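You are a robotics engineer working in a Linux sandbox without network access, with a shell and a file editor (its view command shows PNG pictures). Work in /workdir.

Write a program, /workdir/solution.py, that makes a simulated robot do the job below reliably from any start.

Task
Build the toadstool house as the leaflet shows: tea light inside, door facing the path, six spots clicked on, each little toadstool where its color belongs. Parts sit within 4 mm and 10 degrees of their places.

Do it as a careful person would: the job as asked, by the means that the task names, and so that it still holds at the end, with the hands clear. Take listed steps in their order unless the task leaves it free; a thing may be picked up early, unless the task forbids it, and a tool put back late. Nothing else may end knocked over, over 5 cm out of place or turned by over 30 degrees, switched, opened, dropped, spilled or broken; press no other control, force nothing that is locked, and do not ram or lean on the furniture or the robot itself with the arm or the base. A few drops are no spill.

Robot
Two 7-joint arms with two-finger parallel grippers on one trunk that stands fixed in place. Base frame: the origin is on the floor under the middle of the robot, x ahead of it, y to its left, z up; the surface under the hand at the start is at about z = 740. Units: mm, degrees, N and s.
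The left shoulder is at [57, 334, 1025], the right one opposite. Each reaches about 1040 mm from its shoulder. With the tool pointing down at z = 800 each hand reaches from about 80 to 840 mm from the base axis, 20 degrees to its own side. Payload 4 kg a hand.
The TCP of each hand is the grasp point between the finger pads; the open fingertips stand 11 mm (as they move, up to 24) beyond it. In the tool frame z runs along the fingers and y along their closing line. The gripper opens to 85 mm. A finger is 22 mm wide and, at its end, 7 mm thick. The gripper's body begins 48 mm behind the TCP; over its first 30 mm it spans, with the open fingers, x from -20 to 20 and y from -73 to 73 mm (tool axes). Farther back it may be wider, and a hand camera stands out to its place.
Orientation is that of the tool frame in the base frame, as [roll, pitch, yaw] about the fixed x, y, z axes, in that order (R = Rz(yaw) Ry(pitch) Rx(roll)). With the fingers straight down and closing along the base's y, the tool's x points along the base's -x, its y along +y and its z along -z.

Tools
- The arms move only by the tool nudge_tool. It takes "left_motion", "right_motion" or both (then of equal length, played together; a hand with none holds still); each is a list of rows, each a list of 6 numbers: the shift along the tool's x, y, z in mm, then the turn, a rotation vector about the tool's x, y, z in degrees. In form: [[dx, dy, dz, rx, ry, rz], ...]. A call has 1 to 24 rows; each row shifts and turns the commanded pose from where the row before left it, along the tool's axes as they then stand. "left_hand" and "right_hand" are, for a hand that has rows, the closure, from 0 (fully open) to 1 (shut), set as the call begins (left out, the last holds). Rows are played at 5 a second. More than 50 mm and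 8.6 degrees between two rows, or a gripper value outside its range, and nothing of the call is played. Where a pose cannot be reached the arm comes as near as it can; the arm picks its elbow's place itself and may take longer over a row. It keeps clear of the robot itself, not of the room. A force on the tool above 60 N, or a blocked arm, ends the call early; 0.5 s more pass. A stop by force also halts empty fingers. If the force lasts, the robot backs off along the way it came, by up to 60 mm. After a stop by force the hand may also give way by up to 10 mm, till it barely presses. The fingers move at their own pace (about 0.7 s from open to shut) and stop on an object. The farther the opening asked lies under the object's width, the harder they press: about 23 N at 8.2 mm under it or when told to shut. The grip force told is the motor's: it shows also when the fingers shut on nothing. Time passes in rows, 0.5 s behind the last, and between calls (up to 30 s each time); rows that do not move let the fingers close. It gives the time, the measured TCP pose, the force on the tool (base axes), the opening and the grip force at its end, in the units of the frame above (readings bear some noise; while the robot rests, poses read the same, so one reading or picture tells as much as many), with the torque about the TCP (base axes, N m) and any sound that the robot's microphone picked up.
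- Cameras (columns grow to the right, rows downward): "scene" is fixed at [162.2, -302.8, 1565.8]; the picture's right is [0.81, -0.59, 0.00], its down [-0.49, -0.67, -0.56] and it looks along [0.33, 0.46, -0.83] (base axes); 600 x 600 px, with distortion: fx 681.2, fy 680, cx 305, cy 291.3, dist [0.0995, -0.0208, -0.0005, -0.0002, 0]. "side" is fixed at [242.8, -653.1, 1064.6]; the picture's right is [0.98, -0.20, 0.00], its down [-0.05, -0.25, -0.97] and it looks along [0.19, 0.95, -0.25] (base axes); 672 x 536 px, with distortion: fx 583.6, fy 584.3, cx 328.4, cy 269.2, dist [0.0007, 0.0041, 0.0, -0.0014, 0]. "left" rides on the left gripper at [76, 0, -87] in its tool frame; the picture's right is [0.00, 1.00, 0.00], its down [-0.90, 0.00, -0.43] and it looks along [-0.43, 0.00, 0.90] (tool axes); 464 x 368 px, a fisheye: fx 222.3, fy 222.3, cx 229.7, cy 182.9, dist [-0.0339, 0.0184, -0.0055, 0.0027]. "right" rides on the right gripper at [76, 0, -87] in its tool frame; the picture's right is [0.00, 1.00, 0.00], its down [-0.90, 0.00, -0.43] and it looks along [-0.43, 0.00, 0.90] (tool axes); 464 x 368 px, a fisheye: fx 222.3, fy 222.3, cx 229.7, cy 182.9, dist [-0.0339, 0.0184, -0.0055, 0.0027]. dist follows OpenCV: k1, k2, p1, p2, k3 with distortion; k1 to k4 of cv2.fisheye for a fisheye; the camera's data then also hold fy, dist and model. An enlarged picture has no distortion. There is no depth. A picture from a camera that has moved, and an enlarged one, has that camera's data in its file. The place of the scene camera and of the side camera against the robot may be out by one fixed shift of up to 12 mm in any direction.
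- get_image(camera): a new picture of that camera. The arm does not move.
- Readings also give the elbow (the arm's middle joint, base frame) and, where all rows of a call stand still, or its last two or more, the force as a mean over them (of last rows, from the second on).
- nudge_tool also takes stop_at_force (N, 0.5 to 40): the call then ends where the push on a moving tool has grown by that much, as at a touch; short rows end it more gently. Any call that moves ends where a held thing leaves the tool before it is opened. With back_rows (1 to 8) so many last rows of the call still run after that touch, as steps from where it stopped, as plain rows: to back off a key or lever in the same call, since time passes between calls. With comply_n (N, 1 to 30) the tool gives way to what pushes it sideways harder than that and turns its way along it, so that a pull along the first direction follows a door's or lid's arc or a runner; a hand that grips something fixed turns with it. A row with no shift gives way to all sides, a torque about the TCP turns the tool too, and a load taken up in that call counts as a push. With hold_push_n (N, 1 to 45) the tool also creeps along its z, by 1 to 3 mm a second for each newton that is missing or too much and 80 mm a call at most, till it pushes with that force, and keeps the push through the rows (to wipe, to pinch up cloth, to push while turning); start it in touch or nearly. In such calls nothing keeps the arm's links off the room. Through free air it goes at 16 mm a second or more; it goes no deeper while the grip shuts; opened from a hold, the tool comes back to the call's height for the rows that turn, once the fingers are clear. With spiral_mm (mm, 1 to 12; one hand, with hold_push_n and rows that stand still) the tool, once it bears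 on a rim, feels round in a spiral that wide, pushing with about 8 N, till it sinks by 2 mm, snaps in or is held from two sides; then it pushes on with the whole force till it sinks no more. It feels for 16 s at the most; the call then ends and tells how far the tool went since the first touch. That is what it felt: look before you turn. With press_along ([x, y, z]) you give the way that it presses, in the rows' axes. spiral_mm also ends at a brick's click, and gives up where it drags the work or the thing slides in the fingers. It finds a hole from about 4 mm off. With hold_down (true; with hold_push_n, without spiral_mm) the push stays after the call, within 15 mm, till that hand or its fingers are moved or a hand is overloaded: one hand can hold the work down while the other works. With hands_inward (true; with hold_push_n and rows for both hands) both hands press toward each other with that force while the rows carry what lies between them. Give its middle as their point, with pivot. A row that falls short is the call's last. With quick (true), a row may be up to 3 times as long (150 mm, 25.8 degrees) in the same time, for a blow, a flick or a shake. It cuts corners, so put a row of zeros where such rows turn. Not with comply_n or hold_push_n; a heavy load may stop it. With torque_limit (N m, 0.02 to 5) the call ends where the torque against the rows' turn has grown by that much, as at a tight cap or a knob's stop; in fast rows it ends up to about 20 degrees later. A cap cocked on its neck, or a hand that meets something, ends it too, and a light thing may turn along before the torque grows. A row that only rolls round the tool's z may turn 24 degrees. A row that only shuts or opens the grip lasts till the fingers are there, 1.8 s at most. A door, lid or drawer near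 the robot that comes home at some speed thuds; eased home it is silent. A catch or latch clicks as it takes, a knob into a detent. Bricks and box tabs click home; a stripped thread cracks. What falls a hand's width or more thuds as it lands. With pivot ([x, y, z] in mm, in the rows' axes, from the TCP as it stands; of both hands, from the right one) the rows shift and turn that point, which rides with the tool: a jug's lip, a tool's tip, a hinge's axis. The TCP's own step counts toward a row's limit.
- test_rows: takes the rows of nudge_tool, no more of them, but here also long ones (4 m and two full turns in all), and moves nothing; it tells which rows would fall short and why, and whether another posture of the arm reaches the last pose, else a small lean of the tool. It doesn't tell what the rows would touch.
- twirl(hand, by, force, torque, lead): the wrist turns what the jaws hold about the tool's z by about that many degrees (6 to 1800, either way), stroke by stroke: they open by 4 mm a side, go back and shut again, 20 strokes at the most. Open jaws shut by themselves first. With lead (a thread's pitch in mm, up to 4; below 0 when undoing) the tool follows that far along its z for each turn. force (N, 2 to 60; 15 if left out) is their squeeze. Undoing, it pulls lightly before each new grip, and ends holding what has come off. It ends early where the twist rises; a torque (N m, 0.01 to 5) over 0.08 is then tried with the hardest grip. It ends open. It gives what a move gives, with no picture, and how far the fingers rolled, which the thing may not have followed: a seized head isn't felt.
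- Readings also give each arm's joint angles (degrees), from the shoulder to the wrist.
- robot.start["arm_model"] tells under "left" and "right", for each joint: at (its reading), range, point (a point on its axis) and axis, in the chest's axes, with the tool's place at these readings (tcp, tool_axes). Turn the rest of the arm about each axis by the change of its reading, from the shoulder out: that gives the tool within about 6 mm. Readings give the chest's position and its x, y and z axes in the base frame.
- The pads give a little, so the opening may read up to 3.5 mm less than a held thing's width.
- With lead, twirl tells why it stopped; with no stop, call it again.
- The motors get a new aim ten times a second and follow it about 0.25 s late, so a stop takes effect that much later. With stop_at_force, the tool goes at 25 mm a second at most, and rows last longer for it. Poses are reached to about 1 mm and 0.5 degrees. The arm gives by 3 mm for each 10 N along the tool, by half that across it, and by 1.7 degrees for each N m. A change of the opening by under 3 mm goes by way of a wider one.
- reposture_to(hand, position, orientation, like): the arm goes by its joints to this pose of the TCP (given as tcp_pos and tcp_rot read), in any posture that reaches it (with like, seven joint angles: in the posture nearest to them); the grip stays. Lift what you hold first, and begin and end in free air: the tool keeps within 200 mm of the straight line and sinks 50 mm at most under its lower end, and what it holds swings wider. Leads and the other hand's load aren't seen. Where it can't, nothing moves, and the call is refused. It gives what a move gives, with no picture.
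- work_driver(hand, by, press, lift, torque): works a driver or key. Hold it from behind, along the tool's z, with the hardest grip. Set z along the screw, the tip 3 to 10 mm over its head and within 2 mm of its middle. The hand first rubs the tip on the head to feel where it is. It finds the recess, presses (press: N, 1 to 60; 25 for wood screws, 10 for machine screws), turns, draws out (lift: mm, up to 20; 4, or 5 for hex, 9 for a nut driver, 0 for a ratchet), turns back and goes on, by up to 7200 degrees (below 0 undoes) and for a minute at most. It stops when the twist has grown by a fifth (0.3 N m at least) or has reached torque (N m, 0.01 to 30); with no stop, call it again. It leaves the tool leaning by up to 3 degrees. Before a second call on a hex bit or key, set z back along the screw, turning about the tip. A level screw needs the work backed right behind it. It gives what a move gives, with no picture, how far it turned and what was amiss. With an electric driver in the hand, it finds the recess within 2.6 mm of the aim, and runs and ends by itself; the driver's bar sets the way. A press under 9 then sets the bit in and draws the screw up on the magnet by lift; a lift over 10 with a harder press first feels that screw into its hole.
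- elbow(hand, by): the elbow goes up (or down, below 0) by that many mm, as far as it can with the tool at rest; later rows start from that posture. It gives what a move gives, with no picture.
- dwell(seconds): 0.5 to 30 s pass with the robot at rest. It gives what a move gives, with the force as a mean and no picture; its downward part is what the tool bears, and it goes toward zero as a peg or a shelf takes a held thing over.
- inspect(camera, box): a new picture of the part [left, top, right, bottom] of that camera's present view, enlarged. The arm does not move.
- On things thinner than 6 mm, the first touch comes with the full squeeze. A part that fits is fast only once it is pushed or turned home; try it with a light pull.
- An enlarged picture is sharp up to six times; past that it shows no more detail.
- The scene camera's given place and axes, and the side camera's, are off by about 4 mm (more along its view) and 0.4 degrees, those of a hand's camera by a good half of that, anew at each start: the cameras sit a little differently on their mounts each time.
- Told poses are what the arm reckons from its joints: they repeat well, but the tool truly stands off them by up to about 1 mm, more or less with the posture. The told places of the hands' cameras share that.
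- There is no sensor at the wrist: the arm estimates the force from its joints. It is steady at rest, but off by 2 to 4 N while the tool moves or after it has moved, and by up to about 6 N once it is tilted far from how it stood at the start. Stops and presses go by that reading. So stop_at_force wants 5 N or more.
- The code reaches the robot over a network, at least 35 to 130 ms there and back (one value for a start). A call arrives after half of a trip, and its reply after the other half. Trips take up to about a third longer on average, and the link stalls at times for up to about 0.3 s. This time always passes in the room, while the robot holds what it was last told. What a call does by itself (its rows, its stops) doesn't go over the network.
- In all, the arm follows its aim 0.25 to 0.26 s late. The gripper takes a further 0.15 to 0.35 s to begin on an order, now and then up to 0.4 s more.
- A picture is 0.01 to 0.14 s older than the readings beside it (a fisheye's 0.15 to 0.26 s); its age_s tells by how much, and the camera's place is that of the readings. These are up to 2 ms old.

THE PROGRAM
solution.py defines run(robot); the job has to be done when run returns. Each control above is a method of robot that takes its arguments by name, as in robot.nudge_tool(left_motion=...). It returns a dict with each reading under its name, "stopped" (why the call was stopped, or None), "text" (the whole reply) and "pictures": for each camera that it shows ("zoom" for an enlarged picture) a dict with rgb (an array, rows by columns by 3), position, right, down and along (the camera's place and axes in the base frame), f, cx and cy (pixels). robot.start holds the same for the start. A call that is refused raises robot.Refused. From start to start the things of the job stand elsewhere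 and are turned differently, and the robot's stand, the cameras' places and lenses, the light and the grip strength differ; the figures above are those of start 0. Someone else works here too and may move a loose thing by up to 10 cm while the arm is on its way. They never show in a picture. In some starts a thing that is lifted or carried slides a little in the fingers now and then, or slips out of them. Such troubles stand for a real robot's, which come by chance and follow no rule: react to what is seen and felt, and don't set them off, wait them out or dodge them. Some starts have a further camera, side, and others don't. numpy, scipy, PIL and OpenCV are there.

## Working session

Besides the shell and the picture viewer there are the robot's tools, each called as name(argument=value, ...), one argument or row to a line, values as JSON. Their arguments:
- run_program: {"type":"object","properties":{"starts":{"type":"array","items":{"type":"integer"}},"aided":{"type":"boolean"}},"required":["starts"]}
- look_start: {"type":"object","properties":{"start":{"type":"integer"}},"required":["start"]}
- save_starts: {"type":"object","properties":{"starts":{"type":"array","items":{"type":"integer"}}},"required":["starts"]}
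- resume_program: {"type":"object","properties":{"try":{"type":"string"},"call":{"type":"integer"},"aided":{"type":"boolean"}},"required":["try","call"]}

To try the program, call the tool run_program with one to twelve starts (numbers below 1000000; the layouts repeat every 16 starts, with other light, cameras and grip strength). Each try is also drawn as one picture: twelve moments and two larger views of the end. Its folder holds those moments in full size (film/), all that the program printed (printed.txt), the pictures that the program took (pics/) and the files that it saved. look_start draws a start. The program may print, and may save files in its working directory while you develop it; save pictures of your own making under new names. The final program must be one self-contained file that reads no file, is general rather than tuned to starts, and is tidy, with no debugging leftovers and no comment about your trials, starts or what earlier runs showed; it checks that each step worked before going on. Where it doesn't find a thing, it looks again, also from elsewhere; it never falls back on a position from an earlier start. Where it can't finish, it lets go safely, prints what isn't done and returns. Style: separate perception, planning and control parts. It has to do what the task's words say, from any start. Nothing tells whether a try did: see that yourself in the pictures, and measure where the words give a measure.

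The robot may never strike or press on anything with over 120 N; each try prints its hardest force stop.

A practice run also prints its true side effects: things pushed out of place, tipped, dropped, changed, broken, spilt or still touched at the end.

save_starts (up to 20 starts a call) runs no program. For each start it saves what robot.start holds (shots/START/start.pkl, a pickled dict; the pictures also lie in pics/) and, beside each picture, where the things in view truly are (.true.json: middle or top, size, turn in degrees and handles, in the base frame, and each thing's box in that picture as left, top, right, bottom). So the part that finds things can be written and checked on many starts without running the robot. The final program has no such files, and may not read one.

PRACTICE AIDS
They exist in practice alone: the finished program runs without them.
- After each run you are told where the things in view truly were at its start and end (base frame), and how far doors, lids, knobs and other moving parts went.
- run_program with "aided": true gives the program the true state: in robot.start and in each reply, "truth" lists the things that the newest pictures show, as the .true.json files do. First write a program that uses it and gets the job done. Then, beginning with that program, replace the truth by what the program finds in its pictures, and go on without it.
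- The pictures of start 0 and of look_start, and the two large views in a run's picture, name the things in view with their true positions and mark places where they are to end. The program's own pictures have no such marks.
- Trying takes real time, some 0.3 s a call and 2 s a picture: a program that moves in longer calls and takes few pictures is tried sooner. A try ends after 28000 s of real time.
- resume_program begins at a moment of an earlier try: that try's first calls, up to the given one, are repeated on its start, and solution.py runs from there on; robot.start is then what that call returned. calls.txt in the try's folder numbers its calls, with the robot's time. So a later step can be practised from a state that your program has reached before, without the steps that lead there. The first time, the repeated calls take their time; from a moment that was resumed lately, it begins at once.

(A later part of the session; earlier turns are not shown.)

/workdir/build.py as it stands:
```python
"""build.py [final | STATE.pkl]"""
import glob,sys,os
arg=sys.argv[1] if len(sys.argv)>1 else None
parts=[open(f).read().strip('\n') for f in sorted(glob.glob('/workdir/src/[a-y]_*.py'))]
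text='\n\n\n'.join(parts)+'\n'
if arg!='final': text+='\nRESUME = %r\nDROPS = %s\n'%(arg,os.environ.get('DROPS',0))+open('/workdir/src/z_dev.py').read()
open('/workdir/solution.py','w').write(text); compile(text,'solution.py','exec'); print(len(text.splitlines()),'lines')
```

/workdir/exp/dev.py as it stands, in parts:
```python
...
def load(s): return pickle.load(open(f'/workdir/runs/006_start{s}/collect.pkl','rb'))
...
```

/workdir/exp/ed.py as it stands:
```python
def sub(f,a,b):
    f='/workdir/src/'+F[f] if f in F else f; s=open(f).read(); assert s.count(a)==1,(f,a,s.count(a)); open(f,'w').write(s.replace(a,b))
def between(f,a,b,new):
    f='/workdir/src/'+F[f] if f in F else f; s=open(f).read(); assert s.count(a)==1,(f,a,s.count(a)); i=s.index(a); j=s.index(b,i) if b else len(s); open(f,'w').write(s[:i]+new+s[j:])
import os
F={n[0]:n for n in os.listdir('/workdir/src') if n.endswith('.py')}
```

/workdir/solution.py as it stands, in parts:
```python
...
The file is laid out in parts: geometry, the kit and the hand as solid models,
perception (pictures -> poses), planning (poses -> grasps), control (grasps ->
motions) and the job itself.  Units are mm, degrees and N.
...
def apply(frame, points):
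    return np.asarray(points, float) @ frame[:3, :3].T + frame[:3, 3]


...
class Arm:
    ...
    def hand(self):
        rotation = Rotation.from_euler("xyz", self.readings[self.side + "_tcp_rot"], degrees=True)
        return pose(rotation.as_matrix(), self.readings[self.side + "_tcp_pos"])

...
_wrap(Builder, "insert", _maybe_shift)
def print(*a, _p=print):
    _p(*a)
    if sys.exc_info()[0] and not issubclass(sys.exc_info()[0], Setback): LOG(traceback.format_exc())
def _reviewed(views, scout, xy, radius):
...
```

run_program(
  starts=[229,230,226,234,232,233,235,238],
  aided=true,
)

```text
start 229: the program crashed; ended at 6 s after 3 calls; force stops 0; side effects: none; picture: runs/019_start229/film.png
truly, at the start (base frame, mm): garden base middle [589.0, 109.0, 751.0], turned 81.0 degrees; battery tea light middle [372.0, 74.0, 758.0], turned 147.0 degrees; house wall middle [331.0, 284.0, 771.0], turned -117.0 degrees; door panel middle [465.0, -71.0, 776.0], turned -90.0 degrees; window panel middle [393.0, -166.0, 752.0], turned 87.0 degrees; window panel middle [290.0, -40.0, 757.0], turned -38.0 degrees; toadstool roof middle [553.0, 342.0, 768.0], turned -65.0 degrees; chimney middle [380.0, -282.0, 761.0], turned 159.0 degrees; little toadstool middle [582.0, -96.0, 773.0], turned 0.0 degrees; little toadstool middle [412.0, 179.0, 760.0], turned 42.0 degrees; little toadstool middle [426.0, -21.0, 758.0], turned -8.0 degrees; picket fence middle [535.0, -96.0, 772.0], turned -90.0 degrees; picket fence middle [535.0, -184.0, 772.0], turned -90.0 degrees; roof spot middle [341.0, -121.0, 746.0], turned -94.0 degrees; roof spot middle [647.0, -269.0, 746.0], turned 25.0 degrees; roof spot middle [396.0, -272.0, 746.0], turned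 -77.0 degrees
truly, at the end (base frame, mm): garden base middle [589.0, 109.0, 751.0], turned 81.0 degrees; battery tea light middle [372.0, 74.0, 758.0], turned 147.0 degrees; house wall middle [331.0, 284.0, 771.0], turned -117.0 degrees; door panel middle [465.0, -71.0, 776.0], turned -90.0 degrees; window panel middle [393.0, -166.0, 752.0], turned 87.0 degrees; window panel middle [290.0, -40.0, 757.0], turned -38.0 degrees; toadstool roof middle [553.0, 342.0, 768.0], turned -65.0 degrees; chimney middle [380.0, -282.0, 761.0], turned 159.0 degrees; little toadstool middle [582.0, -96.0, 773.0], turned 0.0 degrees; little toadstool middle [412.0, 179.0, 760.0], turned 42.0 degrees; little toadstool middle [426.0, -21.0, 758.0], turned -8.0 degrees; picket fence middle [535.0, -96.0, 772.0], turned -90.0 degrees; picket fence middle [535.0, -184.0, 772.0], turned -90.0 degrees; roof spot middle [341.0, -121.0, 746.0], turned -94.0 degrees; roof spot middle [647.0, -269.0, 746.0], turned 25.0 degrees; roof spot middle [396.0, -272.0, 746.0], turned -77.0 degrees
^
  File "solution.py", line 1847, in make_way
    self.park(other)
    ~~~~~~~~~^^^^^^^
  File "solution.py", line 1851, in park
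    self.go(arm, arm.home)
    ~~~~~~~^^^^^^^^^^^^^^^
  File "solution.py", line 1819, in go
    return self.follow_path(arm, goal, opening)
           ~~~~~~~~~~~~~~~~^^^^^^^^^^^^^^^^^^^^
  File "solution.py", line 1825, in follow_path
    arm.follow(way, opening, 20 if arm.load else 40)
    ~~~~~~~~~~^^^^^^^^^^^^^^^^^^^^^^^^^^^^^^^^^^^^^^
  File "solution.py", line 2484, in _follow_dropping
    return _follow(arm, poses, opening, pace)
  File "solution.py", line 2419, in g
    r = f(*a, **k)
  File "solution.py", line 1756, in follow
    stopped = self.play(paced([self.aim, *way, way[-1]], pace, 8)[1:], opening)
  File "solution.py", line 1728, in play
    reply = self.command("nudge_tool", **{self.side + "_motion": rows_through(way)}, **options)
  File "solution.py", line 1718, in command
    return getattr(self.robot, tool)(**arguments)
           ~~~~~~~~~~~~~~~~~~~~~~~~~^^^^^^^^^^^^^
  File "solution.py", line 2410, in call
    LOG("  ", side[0], len(k[side + "_motion"]), opt, np.array(r[side + "_tcp_pos"]), "J", np.round(r[side + "_joint angles"]).astype(int), "w", r[side + "_width"], "F", np.array(r[side + "_force"]), *extra)
    ~~~^^^^^^^^^^^^^^^^^^^^^^^^^^^^^^^^^^^^^^^^^^^^^^^^^^^^^^^^^^^^^^^^^^^^^^^^^^^^^^^^^^^^^^^^^^^^^^^^^^^^^^^^^^^^^^^^^^^^^^^^^^^^^^^^^^^^^^^^^^^^^^^^^^^^^^^^^^^^^^^^^^^^^^^^^^^^^^^^^^^^^^^^^^^^^^^^^^^^^^^^
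  File "solution.py", line 2388, in LOG
    print("%4.0f c%d" % (time.time() - _T0, _N["calls"]), *a, file=_LOGF, flush=True)
    ~~~~~^^^^^^^^^^^^^^^^^^^^^^^^^^^^^^^^^^^^^^^^^^^^^^^^^^^^^^^^^^^^^^^^^^^^^^^^^^^^
TypeError: print() got an unexpected keyword argument 'file'

During handling of the above exception, another exception occurred:

Traceback (most recent call last):
  File "solution.py", line 2523, in run
    LOG(traceback.format_exc()); print(traceback.format_exc()[-600:])
    ~~~^^^^^^^^^^^^^^^^^^^^^^^^
  File "solution.py", line 2388, in LOG
    print("%4.0f c%d" % (time.time() - _T0, _N["calls"]), *a, file=_LOGF, flush=True)
    ~~~~~^^^^^^^^^^^^^^^^^^^^^^^^^^^^^^^^^^^^^^^^^^^^^^^^^^^^^^^^^^^^^^^^^^^^^^^^^^^^
TypeError: print() got an unexpected keyword argument 'file'

start 230: the program crashed; ended at 6 s after 3 calls; force stops 0; side effects: none; picture: runs/019_start230/film.png
truly, at the start (base frame, mm): garden base middle [659.0, 193.0, 751.0], turned -94.0 degrees; battery tea light middle [593.0, 516.0, 758.0], turned -18.0 degrees; house wall middle [506.0, 437.0, 771.0], turned -113.0 degrees; door panel middle [615.0, 29.0, 776.0], turned -90.0 degrees; window panel middle [437.0, -104.0, 746.0], turned -179.0 degrees; window panel middle [535.0, -128.0, 757.0], turned -24.0 degrees; toadstool roof middle [743.0, 426.0, 768.0], turned 128.0 degrees; chimney middle [481.0, 2.0, 761.0], turned -176.0 degrees; little toadstool middle [628.0, -148.0, 763.0], turned 27.0 degrees; little toadstool middle [837.0, 169.0, 760.0], turned -55.0 degrees; little toadstool middle [472.0, 73.0, 758.0], turned -70.0 degrees; picket fence middle [685.0, 4.0, 772.0], turned -90.0 degrees; picket fence middle [685.0, -84.0, 772.0], turned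 -90.0 degrees; roof spot middle [539.0, -85.0, 746.0], turned -147.0 degrees; roof spot middle [443.0, -61.0, 746.0], turned 15.0 degrees; roof spot middle [494.0, -162.0, 746.0], turned 68.0 degrees
truly, at the end (base frame, mm): garden base middle [659.0, 193.0, 751.0], turned -94.0 degrees; battery tea light middle [593.0, 516.0, 758.0], turned -18.0 degrees; house wall middle [506.0, 437.0, 771.0], turned -113.0 degrees; door panel middle [615.0, 29.0, 776.0], turned -90.0 degrees; window panel middle [437.0, -104.0, 746.0], turned -179.0 degrees; window panel middle [535.0, -128.0, 757.0], turned -24.0 degrees; toadstool roof middle [743.0, 426.0, 768.0], turned 128.0 degrees; chimney middle [481.0, 2.0, 761.0], turned -176.0 degrees; little toadstool middle [628.0, -148.0, 763.0], turned 27.0 degrees; little toadstool middle [837.0, 169.0, 760.0], turned -55.0 degrees; little toadstool middle [472.0, 73.0, 758.0], turned -70.0 degrees; picket fence middle [685.0, 4.0, 772.0], turned -90.0 degrees; picket fence middle [685.0, -84.0, 772.0], turned -90.0 degrees; roof spot middle [539.0, -85.0, 746.0], turned -147.0 degrees; roof spot middle [443.0, -61.0, 746.0], turned 15.0 degrees; roof spot middle [494.0, -162.0, 746.0], turned 68.0 degrees
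^
  File "solution.py", line 1847, in make_way
    self.park(other)
    ~~~~~~~~~^^^^^^^
  File "solution.py", line 1851, in park
    self.go(arm, arm.home)
    ~~~~~~~^^^^^^^^^^^^^^^
  File "solution.py", line 1819, in go
    return self.follow_path(arm, goal, opening)
           ~~~~~~~~~~~~~~~~^^^^^^^^^^^^^^^^^^^^
  File "solution.py", line 1825, in follow_path
    arm.follow(way, opening, 20 if arm.load else 40)
    ~~~~~~~~~~^^^^^^^^^^^^^^^^^^^^^^^^^^^^^^^^^^^^^^
  File "solution.py", line 2484, in _follow_dropping
    return _follow(arm, poses, opening, pace)
  File "solution.py", line 2419, in g
    r = f(*a, **k)
  File "solution.py", line 1756, in follow
    stopped = self.play(paced([self.aim, *way, way[-1]], pace, 8)[1:], opening)
  File "solution.py", line 1728, in play
    reply = self.command("nudge_tool", **{self.side + "_motion": rows_through(way)}, **options)
  File "solution.py", line 1718, in command
    return getattr(self.robot, tool)(**arguments)
           ~~~~~~~~~~~~~~~~~~~~~~~~~^^^^^^^^^^^^^
  File "solution.py", line 2410, in call
    LOG("  ", side[0], len(k[side + "_motion"]), opt, np.array(r[side + "_tcp_pos"]), "J", np.round(r[side + "_joint angles"]).astype(int), "w", r[side + "_width"], "F", np.array(r[side + "_force"]), *extra)
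    ~~~^^^^^^^^^^^^^^^^^^^^^^^^^^^^^^^^^^^^^^^^^^^^^^^^^^^^^^^^^^^^^^^^^^^^^^^^^^^^^^^^^^^^^^^^^^^^^^^^^^^^^^^^^^^^^^^^^^^^^^^^^^^^^^^^^^^^^^^^^^^^^^^^^^^^^^^^^^^^^^^^^^^^^^^^^^^^^^^^^^^^^^^^^^^^^^^^^^^^^^^^
  File "solution.py", line 2388, in LOG
    print("%4.0f c%d" % (time.time() - _T0, _N["calls"]), *a, file=_LOGF, flush=True)
    ~~~~~^^^^^^^^^^^^^^^^^^^^^^^^^^^^^^^^^^^^^^^^^^^^^^^^^^^^^^^^^^^^^^^^^^^^^^^^^^^^
TypeError: print() got an unexpected keyword argument 'file'

During handling of the above exception, another exception occurred:

Traceback (most recent call last):
  File "solution.py", line 2523, in run
    LOG(traceback.format_exc()); print(traceback.format_exc()[-600:])
    ~~~^^^^^^^^^^^^^^^^^^^^^^^^
  File "solution.py", line 2388, in LOG
    print("%4.0f c%d" % (time.time() - _T0, _N["calls"]), *a, file=_LOGF, flush=True)
    ~~~~~^^^^^^^^^^^^^^^^^^^^^^^^^^^^^^^^^^^^^^^^^^^^^^^^^^^^^^^^^^^^^^^^^^^^^^^^^^^^
TypeError: print() got an unexpected keyword argument 'file'

start 226: the program crashed; ended at 6 s after 3 calls; force stops 0; side effects: none; picture: runs/019_start226/film.png
truly, at the start (base frame, mm): garden base middle [558.0, 106.0, 751.0], turned 89.0 degrees; battery tea light middle [442.0, 406.0, 758.0], turned 44.0 degrees; house wall middle [429.0, 311.0, 771.0], turned -4.0 degrees; door panel middle [435.0, -61.0, 776.0], turned -91.0 degrees; window panel middle [465.0, -252.0, 757.0], turned 102.0 degrees; window panel middle [664.0, -115.0, 757.0], turned 22.0 degrees; toadstool roof middle [611.0, 346.0, 768.0], turned -52.0 degrees; chimney middle [385.0, 114.0, 761.0], turned -46.0 degrees; little toadstool middle [344.0, -167.0, 763.0], turned 96.0 degrees; little toadstool middle [299.0, -53.0, 760.0],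 turned -12.0 degrees; little toadstool middle [291.0, -179.0, 758.0], turned -42.0 degrees; picket fence middle [505.0, -88.0, 772.0], turned -91.0 degrees; picket fence middle [503.0, -176.0, 772.0], turned -91.0 degrees; roof spot middle [354.0, -243.0, 746.0], turned -2.0 degrees; roof spot middle [356.0, 171.0, 746.0], turned 124.0 degrees; roof spot middle [429.0, -272.0, 746.0], turned -63.0 degrees
truly, at the end (base frame, mm): garden base middle [558.0, 106.0, 751.0], turned 89.0 degrees; battery tea light middle [442.0, 406.0, 758.0], turned 44.0 degrees; house wall middle [429.0, 311.0, 771.0], turned -4.0 degrees; door panel middle [435.0, -61.0, 776.0], turned -91.0 degrees; window panel middle [465.0, -252.0, 757.0], turned 102.0 degrees; window panel middle [664.0, -115.0, 757.0], turned 22.0 degrees; toadstool roof middle [611.0, 346.0, 768.0], turned -52.0 degrees; chimney middle [385.0, 114.0, 761.0], turned -46.0 degrees; little toadstool middle [344.0, -167.0, 763.0], turned 96.0 degrees; little toadstool middle [299.0, -53.0, 760.0], turned -12.0 degrees; little toadstool middle [291.0, -179.0, 758.0], turned -42.0 degrees; picket fence middle [505.0, -88.0, 772.0], turned -91.0 degrees; picket fence middle [503.0, -176.0, 772.0], turned -91.0 degrees; roof spot middle [354.0, -243.0, 746.0], turned -2.0 degrees; roof spot middle [356.0, 171.0, 746.0], turned 124.0 degrees; roof spot middle [429.0, -272.0, 746.0], turned -63.0 degrees
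^
  File "solution.py", line 1847, in make_way
    self.park(other)
    ~~~~~~~~~^^^^^^^
  File "solution.py", line 1851, in park
    self.go(arm, arm.home)
    ~~~~~~~^^^^^^^^^^^^^^^
  File "solution.py", line 1819, in go
    return self.follow_path(arm, goal, opening)
           ~~~~~~~~~~~~~~~~^^^^^^^^^^^^^^^^^^^^
  File "solution.py", line 1825, in follow_path
    arm.follow(way, opening, 20 if arm.load else 40)
    ~~~~~~~~~~^^^^^^^^^^^^^^^^^^^^^^^^^^^^^^^^^^^^^^
  File "solution.py", line 2484, in _follow_dropping
    return _follow(arm, poses, opening, pace)
  File "solution.py", line 2419, in g
    r = f(*a, **k)
  File "solution.py", line 1756, in follow
    stopped = self.play(paced([self.aim, *way, way[-1]], pace, 8)[1:], opening)
  File "solution.py", line 1728, in play
    reply = self.command("nudge_tool", **{self.side + "_motion": rows_through(way)}, **options)
  File "solution.py", line 1718, in command
    return getattr(self.robot, tool)(**arguments)
           ~~~~~~~~~~~~~~~~~~~~~~~~~^^^^^^^^^^^^^
  File "solution.py", line 2410, in call
    LOG("  ", side[0], len(k[side + "_motion"]), opt, np.array(r[side + "_tcp_pos"]), "J", np.round(r[side + "_joint angles"]).astype(int), "w", r[side + "_width"], "F", np.array(r[side + "_force"]), *extra)
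    ~~~^^^^^^^^^^^^^^^^^^^^^^^^^^^^^^^^^^^^^^^^^^^^^^^^^^^^^^^^^^^^^^^^^^^^^^^^^^^^^^^^^^^^^^^^^^^^^^^^^^^^^^^^^^^^^^^^^^^^^^^^^^^^^^^^^^^^^^^^^^^^^^^^^^^^^^^^^^^^^^^^^^^^^^^^^^^^^^^^^^^^^^^^^^^^^^^^^^^^^^^^
  File "solution.py", line 2388, in LOG
    print("%4.0f c%d" % (time.time() - _T0, _N["calls"]), *a, file=_LOGF, flush=True)
    ~~~~~^^^^^^^^^^^^^^^^^^^^^^^^^^^^^^^^^^^^^^^^^^^^^^^^^^^^^^^^^^^^^^^^^^^^^^^^^^^^
TypeError: print() got an unexpected keyword argument 'file'

During handling of the above exception, another exception occurred:

Traceback (most recent call last):
  File "solution.py", line 2523, in run
    LOG(traceback.format_exc()); print(traceback.format_exc()[-600:])
    ~~~^^^^^^^^^^^^^^^^^^^^^^^^
  File "solution.py", line 2388, in LOG
    print("%4.0f c%d" % (time.time() - _T0, _N["calls"]), *a, file=_LOGF, flush=True)
    ~~~~~^^^^^^^^^^^^^^^^^^^^^^^^^^^^^^^^^^^^^^^^^^^^^^^^^^^^^^^^^^^^^^^^^^^^^^^^^^^^
TypeError: print() got an unexpected keyword argument 'file'

start 234: the program crashed; ended at 6 s after 3 calls; force stops 0; side effects: none; picture: runs/019_start234/film.png
truly, at the start (base frame, mm): garden base middle [496.0, 104.0, 751.0], turned -90.0 degrees; battery tea light middle [426.0, 334.0, 758.0], turned 123.0 degrees; house wall middle [523.0, 322.0, 771.0], turned -8.0 degrees; door panel middle [479.0, -74.0, 776.0], turned -81.0 degrees; window panel middle [646.0, 91.0, 757.0], turned 166.0 degrees; window panel middle [690.0, -218.0, 746.0], turned 98.0 degrees; toadstool roof middle [679.0, 335.0, 768.0], turned -132.0 degrees; chimney middle [733.0, 15.0, 761.0], turned 52.0 degrees; little toadstool middle [399.0, -166.0, 763.0], turned -170.0 degrees; little toadstool middle [656.0, -75.0, 758.0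], turned -16.0 degrees; little toadstool middle [342.0, 5.0, 758.0], turned -152.0 degrees; picket fence middle [553.0, -88.0, 772.0], turned -81.0 degrees; picket fence middle [567.0, -175.0, 772.0], turned -81.0 degrees; roof spot middle [526.0, -265.0, 746.0], turned -67.0 degrees; roof spot middle [344.0, 184.0, 746.0], turned -179.0 degrees; roof spot middle [386.0, -115.0, 746.0], turned -149.0 degrees
truly, at the end (base frame, mm): garden base middle [496.0, 104.0, 751.0], turned -90.0 degrees; battery tea light middle [426.0, 334.0, 758.0], turned 123.0 degrees; house wall middle [523.0, 322.0, 771.0], turned -8.0 degrees; door panel middle [479.0, -74.0, 776.0], turned -81.0 degrees; window panel middle [646.0, 91.0, 757.0], turned 166.0 degrees; window panel middle [690.0, -218.0, 746.0], turned 98.0 degrees; toadstool roof middle [679.0, 335.0, 768.0], turned -132.0 degrees; chimney middle [733.0, 15.0, 761.0], turned 52.0 degrees; little toadstool middle [399.0, -166.0, 763.0], turned -170.0 degrees; little toadstool middle [656.0, -75.0, 758.0], turned -16.0 degrees; little toadstool middle [342.0, 5.0, 758.0], turned -152.0 degrees; picket fence middle [553.0, -88.0, 772.0], turned -81.0 degrees; picket fence middle [567.0, -175.0, 772.0], turned -81.0 degrees; roof spot middle [526.0, -265.0, 746.0], turned -67.0 degrees; roof spot middle [344.0, 184.0, 746.0], turned -179.0 degrees; roof spot middle [386.0, -115.0, 746.0], turned -149.0 degrees
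^
  File "solution.py", line 1847, in make_way
    self.park(other)
    ~~~~~~~~~^^^^^^^
  File "solution.py", line 1851, in park
    self.go(arm, arm.home)
    ~~~~~~~^^^^^^^^^^^^^^^
  File "solution.py", line 1819, in go
    return self.follow_path(arm, goal, opening)
           ~~~~~~~~~~~~~~~~^^^^^^^^^^^^^^^^^^^^
  File "solution.py", line 1825, in follow_path
    arm.follow(way, opening, 20 if arm.load else 40)
    ~~~~~~~~~~^^^^^^^^^^^^^^^^^^^^^^^^^^^^^^^^^^^^^^
  File "solution.py", line 2484, in _follow_dropping
    return _follow(arm, poses, opening, pace)
  File "solution.py", line 2419, in g
    r = f(*a, **k)
  File "solution.py", line 1756, in follow
    stopped = self.play(paced([self.aim, *way, way[-1]], pace, 8)[1:], opening)
  File "solution.py", line 1728, in play
    reply = self.command("nudge_tool", **{self.side + "_motion": rows_through(way)}, **options)
  File "solution.py", line 1718, in command
    return getattr(self.robot, tool)(**arguments)
           ~~~~~~~~~~~~~~~~~~~~~~~~~^^^^^^^^^^^^^
  File "solution.py", line 2410, in call
    LOG("  ", side[0], len(k[side + "_motion"]), opt, np.array(r[side + "_tcp_pos"]), "J", np.round(r[side + "_joint angles"]).astype(int), "w", r[side + "_width"], "F", np.array(r[side + "_force"]), *extra)
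    ~~~^^^^^^^^^^^^^^^^^^^^^^^^^^^^^^^^^^^^^^^^^^^^^^^^^^^^^^^^^^^^^^^^^^^^^^^^^^^^^^^^^^^^^^^^^^^^^^^^^^^^^^^^^^^^^^^^^^^^^^^^^^^^^^^^^^^^^^^^^^^^^^^^^^^^^^^^^^^^^^^^^^^^^^^^^^^^^^^^^^^^^^^^^^^^^^^^^^^^^^^^
  File "solution.py", line 2388, in LOG
    print("%4.0f c%d" % (time.time() - _T0, _N["calls"]), *a, file=_LOGF, flush=True)
    ~~~~~^^^^^^^^^^^^^^^^^^^^^^^^^^^^^^^^^^^^^^^^^^^^^^^^^^^^^^^^^^^^^^^^^^^^^^^^^^^^
TypeError: print() got an unexpected keyword argument 'file'

During handling of the above exception, another exception occurred:

Traceback (most recent call last):
  File "solution.py", line 2523, in run
    LOG(traceback.format_exc()); print(traceback.format_exc()[-600:])
    ~~~^^^^^^^^^^^^^^^^^^^^^^^^
  File "solution.py", line 2388, in LOG
    print("%4.0f c%d" % (time.time() - _T0, _N["calls"]), *a, file=_LOGF, flush=True)
    ~~~~~^^^^^^^^^^^^^^^^^^^^^^^^^^^^^^^^^^^^^^^^^^^^^^^^^^^^^^^^^^^^^^^^^^^^^^^^^^^^
TypeError: print() got an unexpected keyword argument 'file'

start 232: the program crashed; ended at 6 s after 3 calls; force stops 0; side effects: none; picture: runs/019_start232/film.png
truly, at the start (base frame, mm): garden base middle [480.0, 86.0, 751.0], turned -89.0 degrees; battery tea light middle [639.0, 206.0, 758.0], turned 94.0 degrees; house wall middle [317.0, 20.0, 771.0], turned -167.0 degrees; door panel middle [465.0, -71.0, 776.0], turned -90.0 degrees; window panel middle [623.0, 36.0, 757.0], turned -96.0 degrees; window panel middle [329.0, -82.0, 757.0], turned 121.0 degrees; toadstool roof middle [528.0, 361.0, 768.0], turned 76.0 degrees; chimney middle [680.0, -178.0, 761.0], turned 38.0 degrees; little toadstool middle [756.0, -163.0, 763.0], turned -74.0 degrees; little toadstool middle [412.0, -274.0, 760.0],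 turned 0.0 degrees; little toadstool middle [377.0, -140.0, 758.0], turned -113.0 degrees; picket fence middle [535.0, -96.0, 772.0], turned -90.0 degrees; picket fence middle [535.0, -184.0, 772.0], turned -90.0 degrees; roof spot middle [338.0, -191.0, 746.0], turned 87.0 degrees; roof spot middle [292.0, -226.0, 746.0], turned -93.0 degrees; roof spot middle [337.0, -275.0, 746.0], turned 76.0 degrees
truly, at the end (base frame, mm): garden base middle [480.0, 86.0, 751.0], turned -89.0 degrees; battery tea light middle [639.0, 206.0, 758.0], turned 94.0 degrees; house wall middle [317.0, 20.0, 771.0], turned -167.0 degrees; door panel middle [465.0, -71.0, 776.0], turned -90.0 degrees; window panel middle [623.0, 36.0, 757.0], turned -96.0 degrees; window panel middle [329.0, -82.0, 757.0], turned 121.0 degrees; toadstool roof middle [528.0, 361.0, 768.0], turned 76.0 degrees; chimney middle [680.0, -178.0, 761.0], turned 38.0 degrees; little toadstool middle [756.0, -163.0, 763.0], turned -74.0 degrees; little toadstool middle [412.0, -274.0, 760.0], turned 0.0 degrees; little toadstool middle [377.0, -140.0, 758.0], turned -113.0 degrees; picket fence middle [535.0, -96.0, 772.0], turned -90.0 degrees; picket fence middle [535.0, -184.0, 772.0], turned -90.0 degrees; roof spot middle [338.0, -191.0, 746.0], turned 87.0 degrees; roof spot middle [292.0, -226.0, 746.0], turned -93.0 degrees; roof spot middle [337.0, -275.0, 746.0], turned 76.0 degrees
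^
  File "solution.py", line 1847, in make_way
    self.park(other)
    ~~~~~~~~~^^^^^^^
  File "solution.py", line 1851, in park
    self.go(arm, arm.home)
    ~~~~~~~^^^^^^^^^^^^^^^
  File "solution.py", line 1819, in go
    return self.follow_path(arm, goal, opening)
           ~~~~~~~~~~~~~~~~^^^^^^^^^^^^^^^^^^^^
  File "solution.py", line 1825, in follow_path
    arm.follow(way, opening, 20 if arm.load else 40)
    ~~~~~~~~~~^^^^^^^^^^^^^^^^^^^^^^^^^^^^^^^^^^^^^^
  File "solution.py", line 2484, in _follow_dropping
    return _follow(arm, poses, opening, pace)
  File "solution.py", line 2419, in g
    r = f(*a, **k)
  File "solution.py", line 1756, in follow
    stopped = self.play(paced([self.aim, *way, way[-1]], pace, 8)[1:], opening)
  File "solution.py", line 1728, in play
    reply = self.command("nudge_tool", **{self.side + "_motion": rows_through(way)}, **options)
  File "solution.py", line 1718, in command
    return getattr(self.robot, tool)(**arguments)
           ~~~~~~~~~~~~~~~~~~~~~~~~~^^^^^^^^^^^^^
  File "solution.py", line 2410, in call
    LOG("  ", side[0], len(k[side + "_motion"]), opt, np.array(r[side + "_tcp_pos"]), "J", np.round(r[side + "_joint angles"]).astype(int), "w", r[side + "_width"], "F", np.array(r[side + "_force"]), *extra)
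    ~~~^^^^^^^^^^^^^^^^^^^^^^^^^^^^^^^^^^^^^^^^^^^^^^^^^^^^^^^^^^^^^^^^^^^^^^^^^^^^^^^^^^^^^^^^^^^^^^^^^^^^^^^^^^^^^^^^^^^^^^^^^^^^^^^^^^^^^^^^^^^^^^^^^^^^^^^^^^^^^^^^^^^^^^^^^^^^^^^^^^^^^^^^^^^^^^^^^^^^^^^^
  File "solution.py", line 2388, in LOG
    print("%4.0f c%d" % (time.time() - _T0, _N["calls"]), *a, file=_LOGF, flush=True)
    ~~~~~^^^^^^^^^^^^^^^^^^^^^^^^^^^^^^^^^^^^^^^^^^^^^^^^^^^^^^^^^^^^^^^^^^^^^^^^^^^^
TypeError: print() got an unexpected keyword argument 'file'

During handling of the above exception, another exception occurred:

Traceback (most recent call last):
  File "solution.py", line 2523, in run
    LOG(traceback.format_exc()); print(traceback.format_exc()[-600:])
    ~~~^^^^^^^^^^^^^^^^^^^^^^^^
  File "solution.py", line 2388, in LOG
    print("%4.0f c%d" % (time.time() - _T0, _N["calls"]), *a, file=_LOGF, flush=True)
    ~~~~~^^^^^^^^^^^^^^^^^^^^^^^^^^^^^^^^^^^^^^^^^^^^^^^^^^^^^^^^^^^^^^^^^^^^^^^^^^^^
TypeError: print() got an unexpected keyword argument 'file'

start 233: the program crashed; ended at 6 s after 3 calls; force stops 0; side effects: none; picture: runs/019_start233/film.png
truly, at the start (base frame, mm): garden base middle [683.0, 213.0, 751.0], turned -97.0 degrees; battery tea light middle [430.0, 470.0, 758.0], turned -169.0 degrees; house wall middle [469.0, 363.0, 771.0], turned 173.0 degrees; door panel middle [565.0, 29.0, 776.0], turned -90.0 degrees; window panel middle [451.0, -143.0, 757.0], turned -44.0 degrees; window panel middle [622.0, 77.0, 746.0], turned 179.0 degrees; toadstool roof middle [635.0, 446.0, 768.0], turned 50.0 degrees; chimney middle [466.0, 56.0, 761.0], turned -155.0 degrees; little toadstool middle [818.0, -106.0, 763.0], turned -45.0 degrees; little toadstool middle [424.0, 186.0, 760.0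], turned 122.0 degrees; little toadstool middle [758.0, -6.0, 758.0], turned 84.0 degrees; picket fence middle [635.0, 4.0, 772.0], turned -90.0 degrees; picket fence middle [635.0, -84.0, 772.0], turned -90.0 degrees; roof spot middle [479.0, -60.0, 746.0], turned 161.0 degrees; roof spot middle [595.0, -169.0, 746.0], turned 146.0 degrees; roof spot middle [411.0, 16.0, 746.0], turned 0.0 degrees
truly, at the end (base frame, mm): garden base middle [683.0, 213.0, 751.0], turned -97.0 degrees; battery tea light middle [430.0, 470.0, 758.0], turned -169.0 degrees; house wall middle [469.0, 363.0, 771.0], turned 173.0 degrees; door panel middle [565.0, 29.0, 776.0], turned -90.0 degrees; window panel middle [451.0, -143.0, 757.0], turned -44.0 degrees; window panel middle [622.0, 77.0, 746.0], turned 179.0 degrees; toadstool roof middle [635.0, 446.0, 768.0], turned 50.0 degrees; chimney middle [466.0, 56.0, 761.0], turned -155.0 degrees; little toadstool middle [818.0, -106.0, 763.0], turned -45.0 degrees; little toadstool middle [424.0, 186.0, 760.0], turned 122.0 degrees; little toadstool middle [758.0, -6.0, 758.0], turned 84.0 degrees; picket fence middle [635.0, 4.0, 772.0], turned -90.0 degrees; picket fence middle [635.0, -84.0, 772.0], turned -90.0 degrees; roof spot middle [479.0, -60.0, 746.0], turned 161.0 degrees; roof spot middle [595.0, -169.0, 746.0], turned 146.0 degrees; roof spot middle [411.0, 16.0, 746.0], turned 0.0 degrees
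^
  File "solution.py", line 1847, in make_way
    self.park(other)
    ~~~~~~~~~^^^^^^^
  File "solution.py", line 1851, in park
    self.go(arm, arm.home)
    ~~~~~~~^^^^^^^^^^^^^^^
  File "solution.py", line 1819, in go
    return self.follow_path(arm, goal, opening)
           ~~~~~~~~~~~~~~~~^^^^^^^^^^^^^^^^^^^^
  File "solution.py", line 1825, in follow_path
    arm.follow(way, opening, 20 if arm.load else 40)
    ~~~~~~~~~~^^^^^^^^^^^^^^^^^^^^^^^^^^^^^^^^^^^^^^
  File "solution.py", line 2484, in _follow_dropping
    return _follow(arm, poses, opening, pace)
  File "solution.py", line 2419, in g
    r = f(*a, **k)
  File "solution.py", line 1756, in follow
    stopped = self.play(paced([self.aim, *way, way[-1]], pace, 8)[1:], opening)
  File "solution.py", line 1728, in play
    reply = self.command("nudge_tool", **{self.side + "_motion": rows_through(way)}, **options)
  File "solution.py", line 1718, in command
    return getattr(self.robot, tool)(**arguments)
           ~~~~~~~~~~~~~~~~~~~~~~~~~^^^^^^^^^^^^^
  File "solution.py", line 2410, in call
    LOG("  ", side[0], len(k[side + "_motion"]), opt, np.array(r[side + "_tcp_pos"]), "J", np.round(r[side + "_joint angles"]).astype(int), "w", r[side + "_width"], "F", np.array(r[side + "_force"]), *extra)
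    ~~~^^^^^^^^^^^^^^^^^^^^^^^^^^^^^^^^^^^^^^^^^^^^^^^^^^^^^^^^^^^^^^^^^^^^^^^^^^^^^^^^^^^^^^^^^^^^^^^^^^^^^^^^^^^^^^^^^^^^^^^^^^^^^^^^^^^^^^^^^^^^^^^^^^^^^^^^^^^^^^^^^^^^^^^^^^^^^^^^^^^^^^^^^^^^^^^^^^^^^^^^
  File "solution.py", line 2388, in LOG
    print("%4.0f c%d" % (time.time() - _T0, _N["calls"]), *a, file=_LOGF, flush=True)
    ~~~~~^^^^^^^^^^^^^^^^^^^^^^^^^^^^^^^^^^^^^^^^^^^^^^^^^^^^^^^^^^^^^^^^^^^^^^^^^^^^
TypeError: print() got an unexpected keyword argument 'file'

During handling of the above exception, another exception occurred:

Traceback (most recent call last):
  File "solution.py", line 2523, in run
    LOG(traceback.format_exc()); print(traceback.format_exc()[-600:])
    ~~~^^^^^^^^^^^^^^^^^^^^^^^^
  File "solution.py", line 2388, in LOG
    print("%4.0f c%d" % (time.time() - _T0, _N["calls"]), *a, file=_LOGF, flush=True)
    ~~~~~^^^^^^^^^^^^^^^^^^^^^^^^^^^^^^^^^^^^^^^^^^^^^^^^^^^^^^^^^^^^^^^^^^^^^^^^^^^^
TypeError: print() got an unexpected keyword argument 'file'

start 235: the program crashed; ended at 6 s after 3 calls; force stops 0; side effects: none; picture: runs/019_start235/film.png
truly, at the start (base frame, mm): garden base middle [596.0, 183.0, 751.0], turned -89.0 degrees; battery tea light middle [497.0, 386.0, 758.0], turned 48.0 degrees; house wall middle [399.0, 346.0, 771.0], turned 167.0 degrees; door panel middle [565.0, 29.0, 776.0], turned -90.0 degrees; window panel middle [379.0, 140.0, 757.0], turned -121.0 degrees; window panel middle [468.0, -92.0, 757.0], turned 78.0 degrees; toadstool roof middle [667.0, 438.0, 768.0], turned 54.0 degrees; chimney middle [716.0, 17.0, 771.0], turned -4.0 degrees; little toadstool middle [447.0, -12.0, 763.0], turned -108.0 degrees; little toadstool middle [599.0, -39.0, 770.0], turned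 100.0 degrees; little toadstool middle [408.0, 46.0, 758.0], turned 98.0 degrees; picket fence middle [635.0, 4.0, 772.0], turned -90.0 degrees; picket fence middle [635.0, -84.0, 772.0], turned -90.0 degrees; roof spot middle [437.0, 259.0, 746.0], turned -62.0 degrees; roof spot middle [487.0, -147.0, 746.0], turned -105.0 degrees; roof spot middle [676.0, -160.0, 746.0], turned 85.0 degrees
truly, at the end (base frame, mm): garden base middle [596.0, 183.0, 751.0], turned -89.0 degrees; battery tea light middle [497.0, 386.0, 758.0], turned 48.0 degrees; house wall middle [399.0, 346.0, 771.0], turned 167.0 degrees; door panel middle [565.0, 29.0, 776.0], turned -90.0 degrees; window panel middle [379.0, 140.0, 757.0], turned -121.0 degrees; window panel middle [468.0, -92.0, 757.0], turned 78.0 degrees; toadstool roof middle [667.0, 438.0, 768.0], turned 54.0 degrees; chimney middle [716.0, 17.0, 771.0], turned -4.0 degrees; little toadstool middle [447.0, -12.0, 763.0], turned -108.0 degrees; little toadstool middle [599.0, -39.0, 770.0], turned 100.0 degrees; little toadstool middle [408.0, 46.0, 758.0], turned 98.0 degrees; picket fence middle [635.0, 4.0, 772.0], turned -90.0 degrees; picket fence middle [635.0, -84.0, 772.0], turned -90.0 degrees; roof spot middle [437.0, 259.0, 746.0], turned -62.0 degrees; roof spot middle [487.0, -147.0, 746.0], turned -105.0 degrees; roof spot middle [676.0, -160.0, 746.0], turned 85.0 degrees
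^
  File "solution.py", line 1847, in make_way
    self.park(other)
    ~~~~~~~~~^^^^^^^
  File "solution.py", line 1851, in park
    self.go(arm, arm.home)
    ~~~~~~~^^^^^^^^^^^^^^^
  File "solution.py", line 1819, in go
    return self.follow_path(arm, goal, opening)
           ~~~~~~~~~~~~~~~~^^^^^^^^^^^^^^^^^^^^
  File "solution.py", line 1825, in follow_path
    arm.follow(way, opening, 20 if arm.load else 40)
    ~~~~~~~~~~^^^^^^^^^^^^^^^^^^^^^^^^^^^^^^^^^^^^^^
  File "solution.py", line 2484, in _follow_dropping
    return _follow(arm, poses, opening, pace)
  File "solution.py", line 2419, in g
    r = f(*a, **k)
  File "solution.py", line 1756, in follow
    stopped = self.play(paced([self.aim, *way, way[-1]], pace, 8)[1:], opening)
  File "solution.py", line 1728, in play
    reply = self.command("nudge_tool", **{self.side + "_motion": rows_through(way)}, **options)
  File "solution.py", line 1718, in command
    return getattr(self.robot, tool)(**arguments)
           ~~~~~~~~~~~~~~~~~~~~~~~~~^^^^^^^^^^^^^
  File "solution.py", line 2410, in call
    LOG("  ", side[0], len(k[side + "_motion"]), opt, np.array(r[side + "_tcp_pos"]), "J", np.round(r[side + "_joint angles"]).astype(int), "w", r[side + "_width"], "F", np.array(r[side + "_force"]), *extra)
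    ~~~^^^^^^^^^^^^^^^^^^^^^^^^^^^^^^^^^^^^^^^^^^^^^^^^^^^^^^^^^^^^^^^^^^^^^^^^^^^^^^^^^^^^^^^^^^^^^^^^^^^^^^^^^^^^^^^^^^^^^^^^^^^^^^^^^^^^^^^^^^^^^^^^^^^^^^^^^^^^^^^^^^^^^^^^^^^^^^^^^^^^^^^^^^^^^^^^^^^^^^^^
  File "solution.py", line 2388, in LOG
    print("%4.0f c%d" % (time.time() - _T0, _N["calls"]), *a, file=_LOGF, flush=True)
    ~~~~~^^^^^^^^^^^^^^^^^^^^^^^^^^^^^^^^^^^^^^^^^^^^^^^^^^^^^^^^^^^^^^^^^^^^^^^^^^^^
TypeError: print() got an unexpected keyword argument 'file'

During handling of the above exception, another exception occurred:

Traceback (most recent call last):
  File "solution.py", line 2523, in run
    LOG(traceback.format_exc()); print(traceback.format_exc()[-600:])
    ~~~^^^^^^^^^^^^^^^^^^^^^^^^
  File "solution.py", line 2388, in LOG
    print("%4.0f c%d" % (time.time() - _T0, _N["calls"]), *a, file=_LOGF, flush=True)
    ~~~~~^^^^^^^^^^^^^^^^^^^^^^^^^^^^^^^^^^^^^^^^^^^^^^^^^^^^^^^^^^^^^^^^^^^^^^^^^^^^
TypeError: print() got an unexpected keyword argument 'file'

start 238: the program crashed; ended at 6 s after 3 calls; force stops 0; side effects: none; picture: runs/019_start238/film.png
truly, at the start (base frame, mm): garden base middle [572.0, 297.0, 751.0], turned -4.0 degrees; battery tea light middle [349.0, 522.0, 758.0], turned -100.0 degrees; house wall middle [365.0, 306.0, 771.0], turned -89.0 degrees; door panel middle [497.0, 53.0, 776.0], turned -87.0 degrees; window panel middle [389.0, 8.0, 757.0], turned -174.0 degrees; window panel middle [487.0, 131.0, 757.0], turned -85.0 degrees; toadstool roof middle [518.0, 503.0, 768.0], turned 27.0 degrees; chimney middle [447.0, 122.0, 761.0], turned 64.0 degrees; little toadstool middle [779.0, 65.0, 763.0], turned 176.0 degrees; little toadstool middle [342.0, 181.0, 760.0], turned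 98.0 degrees; little toadstool middle [418.0, -57.0, 758.0], turned 0.0 degrees; picket fence middle [569.0, 32.0, 772.0], turned -87.0 degrees; picket fence middle [574.0, -56.0, 772.0], turned -87.0 degrees; roof spot middle [413.0, 380.0, 746.0], turned -57.0 degrees; roof spot middle [371.0, 48.0, 746.0], turned -118.0 degrees; roof spot middle [547.0, -132.0, 746.0], turned 165.0 degrees
truly, at the end (base frame, mm): garden base middle [572.0, 297.0, 751.0], turned -4.0 degrees; battery tea light middle [349.0, 522.0, 758.0], turned -100.0 degrees; house wall middle [365.0, 306.0, 771.0], turned -89.0 degrees; door panel middle [497.0, 53.0, 776.0], turned -87.0 degrees; window panel middle [389.0, 8.0, 757.0], turned -174.0 degrees; window panel middle [487.0, 131.0, 757.0], turned -85.0 degrees; toadstool roof middle [518.0, 503.0, 768.0], turned 27.0 degrees; chimney middle [447.0, 122.0, 761.0], turned 64.0 degrees; little toadstool middle [779.0, 65.0, 763.0], turned 176.0 degrees; little toadstool middle [342.0, 181.0, 760.0], turned 98.0 degrees; little toadstool middle [418.0, -57.0, 758.0], turned 0.0 degrees; picket fence middle [569.0, 32.0, 772.0], turned -87.0 degrees; picket fence middle [574.0, -56.0, 772.0], turned -87.0 degrees; roof spot middle [413.0, 380.0, 746.0], turned -57.0 degrees; roof spot middle [371.0, 48.0, 746.0], turned -118.0 degrees; roof spot middle [547.0, -132.0, 746.0], turned 165.0 degrees
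^
  File "solution.py", line 1847, in make_way
    self.park(other)
    ~~~~~~~~~^^^^^^^
  File "solution.py", line 1851, in park
    self.go(arm, arm.home)
    ~~~~~~~^^^^^^^^^^^^^^^
  File "solution.py", line 1819, in go
    return self.follow_path(arm, goal, opening)
           ~~~~~~~~~~~~~~~~^^^^^^^^^^^^^^^^^^^^
  File "solution.py", line 1825, in follow_path
    arm.follow(way, opening, 20 if arm.load else 40)
    ~~~~~~~~~~^^^^^^^^^^^^^^^^^^^^^^^^^^^^^^^^^^^^^^
  File "solution.py", line 2484, in _follow_dropping
    return _follow(arm, poses, opening, pace)
  File "solution.py", line 2419, in g
    r = f(*a, **k)
  File "solution.py", line 1756, in follow
    stopped = self.play(paced([self.aim, *way, way[-1]], pace, 8)[1:], opening)
  File "solution.py", line 1728, in play
    reply = self.command("nudge_tool", **{self.side + "_motion": rows_through(way)}, **options)
  File "solution.py", line 1718, in command
    return getattr(self.robot, tool)(**arguments)
           ~~~~~~~~~~~~~~~~~~~~~~~~~^^^^^^^^^^^^^
  File "solution.py", line 2410, in call
    LOG("  ", side[0], len(k[side + "_motion"]), opt, np.array(r[side + "_tcp_pos"]), "J", np.round(r[side + "_joint angles"]).astype(int), "w", r[side + "_width"], "F", np.array(r[side + "_force"]), *extra)
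    ~~~^^^^^^^^^^^^^^^^^^^^^^^^^^^^^^^^^^^^^^^^^^^^^^^^^^^^^^^^^^^^^^^^^^^^^^^^^^^^^^^^^^^^^^^^^^^^^^^^^^^^^^^^^^^^^^^^^^^^^^^^^^^^^^^^^^^^^^^^^^^^^^^^^^^^^^^^^^^^^^^^^^^^^^^^^^^^^^^^^^^^^^^^^^^^^^^^^^^^^^^^
  File "solution.py", line 2388, in LOG
    print("%4.0f c%d" % (time.time() - _T0, _N["calls"]), *a, file=_LOGF, flush=True)
    ~~~~~^^^^^^^^^^^^^^^^^^^^^^^^^^^^^^^^^^^^^^^^^^^^^^^^^^^^^^^^^^^^^^^^^^^^^^^^^^^^
TypeError: print() got an unexpected keyword argument 'file'

During handling of the above exception, another exception occurred:

Traceback (most recent call last):
  File "solution.py", line 2523, in run
    LOG(traceback.format_exc()); print(traceback.format_exc()[-600:])
    ~~~^^^^^^^^^^^^^^^^^^^^^^^^
  File "solution.py", line 2388, in LOG
    print("%4.0f c%d" % (time.time() - _T0, _N["calls"]), *a, file=_LOGF, flush=True)
    ~~~~~^^^^^^^^^^^^^^^^^^^^^^^^^^^^^^^^^^^^^^^^^^^^^^^^^^^^^^^^^^^^^^^^^^^^^^^^^^^^
TypeError: print() got an unexpected keyword argument 'file'
```

```bash
cd /workdir; rm -rf runs/019_*; python3 - <<'E'
exec(open('/workdir/exp/ed.py').read())
sub('z','''def print(*a, _p=print):
    _p(*a)
    if sys.exc_info()[0] and''','''def print(*a, _p=print, **k):
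    _p(*a, **k)
    if not k and sys.exc_info()[0] and''')
E
cat > exp/smoke.py <<'E'
"""smoke.py : runs solution.py against a kinematic fake robot that shows plain grey pictures (nothing can be found)"""
import pickle,runpy,os,numpy as np,time,sys
from scipy.spatial.transform import Rotation as R
os.makedirs('/tmp/smoke',exist_ok=True); os.chdir('/tmp/smoke')
class Robot:
    class Refused(Exception): pass
    def __init__(s): s.start=pickle.load(open('/workdir/shots/0/start.pkl','rb')); s.r={k:v for k,v in s.start.items() if k not in('pictures','arm_model')}; s.n=0
    def get_image(s,camera): return dict(pictures={camera:s.start['pictures'][camera]})
    def inspect(s,camera,box):
        s.n+=1
        if s.n>int(sys.argv[1]): raise s.Refused('camera off')
        return dict(pictures=dict(zoom=dict(rgb=np.full((464,464,3),(130,150,120),np.uint8),f=550.,cx=232.,cy=232.)))
    def test_rows(s,**k): return dict(text='every row is in reach')
    def reposture_to(s,**k): return dict(s.r)
    def nudge_tool(s,**k):
        for side in('left','right'):
            for row in k.get(side+'_motion',()):
                r=R.from_euler('xyz',s.r[side+'_tcp_rot'],degrees=True); s.r[side+'_tcp_pos']=list(s.r[side+'_tcp_pos']+r.apply(row[:3])); s.r[side+'_tcp_rot']=list((r*R.from_rotvec(row[3:],degrees=True)).as_euler('xyz',degrees=True))
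        return dict(s.r)
t=time.time(); runpy.run_path('/workdir/solution.py')['run'](Robot()); print('returned after %.0fs'%(time.time()-t))
E
DROPS=0.3 python3 build.py; OMP_NUM_THREADS=1 timeout 500 python3 exp/smoke.py 20 2>&1 | tail -20; grep -c . /tmp/smoke/log.txt; grep Traceback /tmp/smoke/log.txt
```

```text
2524 lines
Setback: the garden base is not in sight.
Setback: inspect was refused: camera off.
Setback: inspect was refused: camera off.
Setback: inspect was refused: camera off.
Setback: inspect was refused: camera off.
Setback: inspect was refused: camera off.
Setback: inspect was refused: camera off.
Setback: inspect was refused: camera off.
Setback: inspect was refused: camera off.
Setback: inspect was refused: camera off.
Setback: inspect was refused: camera off.
Setback: inspect was refused: camera off.
Not done: tea light, wall, window, window, door, roof, spot, spot, spot, spot, spot, spot, chimney, purple toadstool, yellow toadstool, orange toadstool, fence, fence
time 5 calls 70
returned after 5s
49
```

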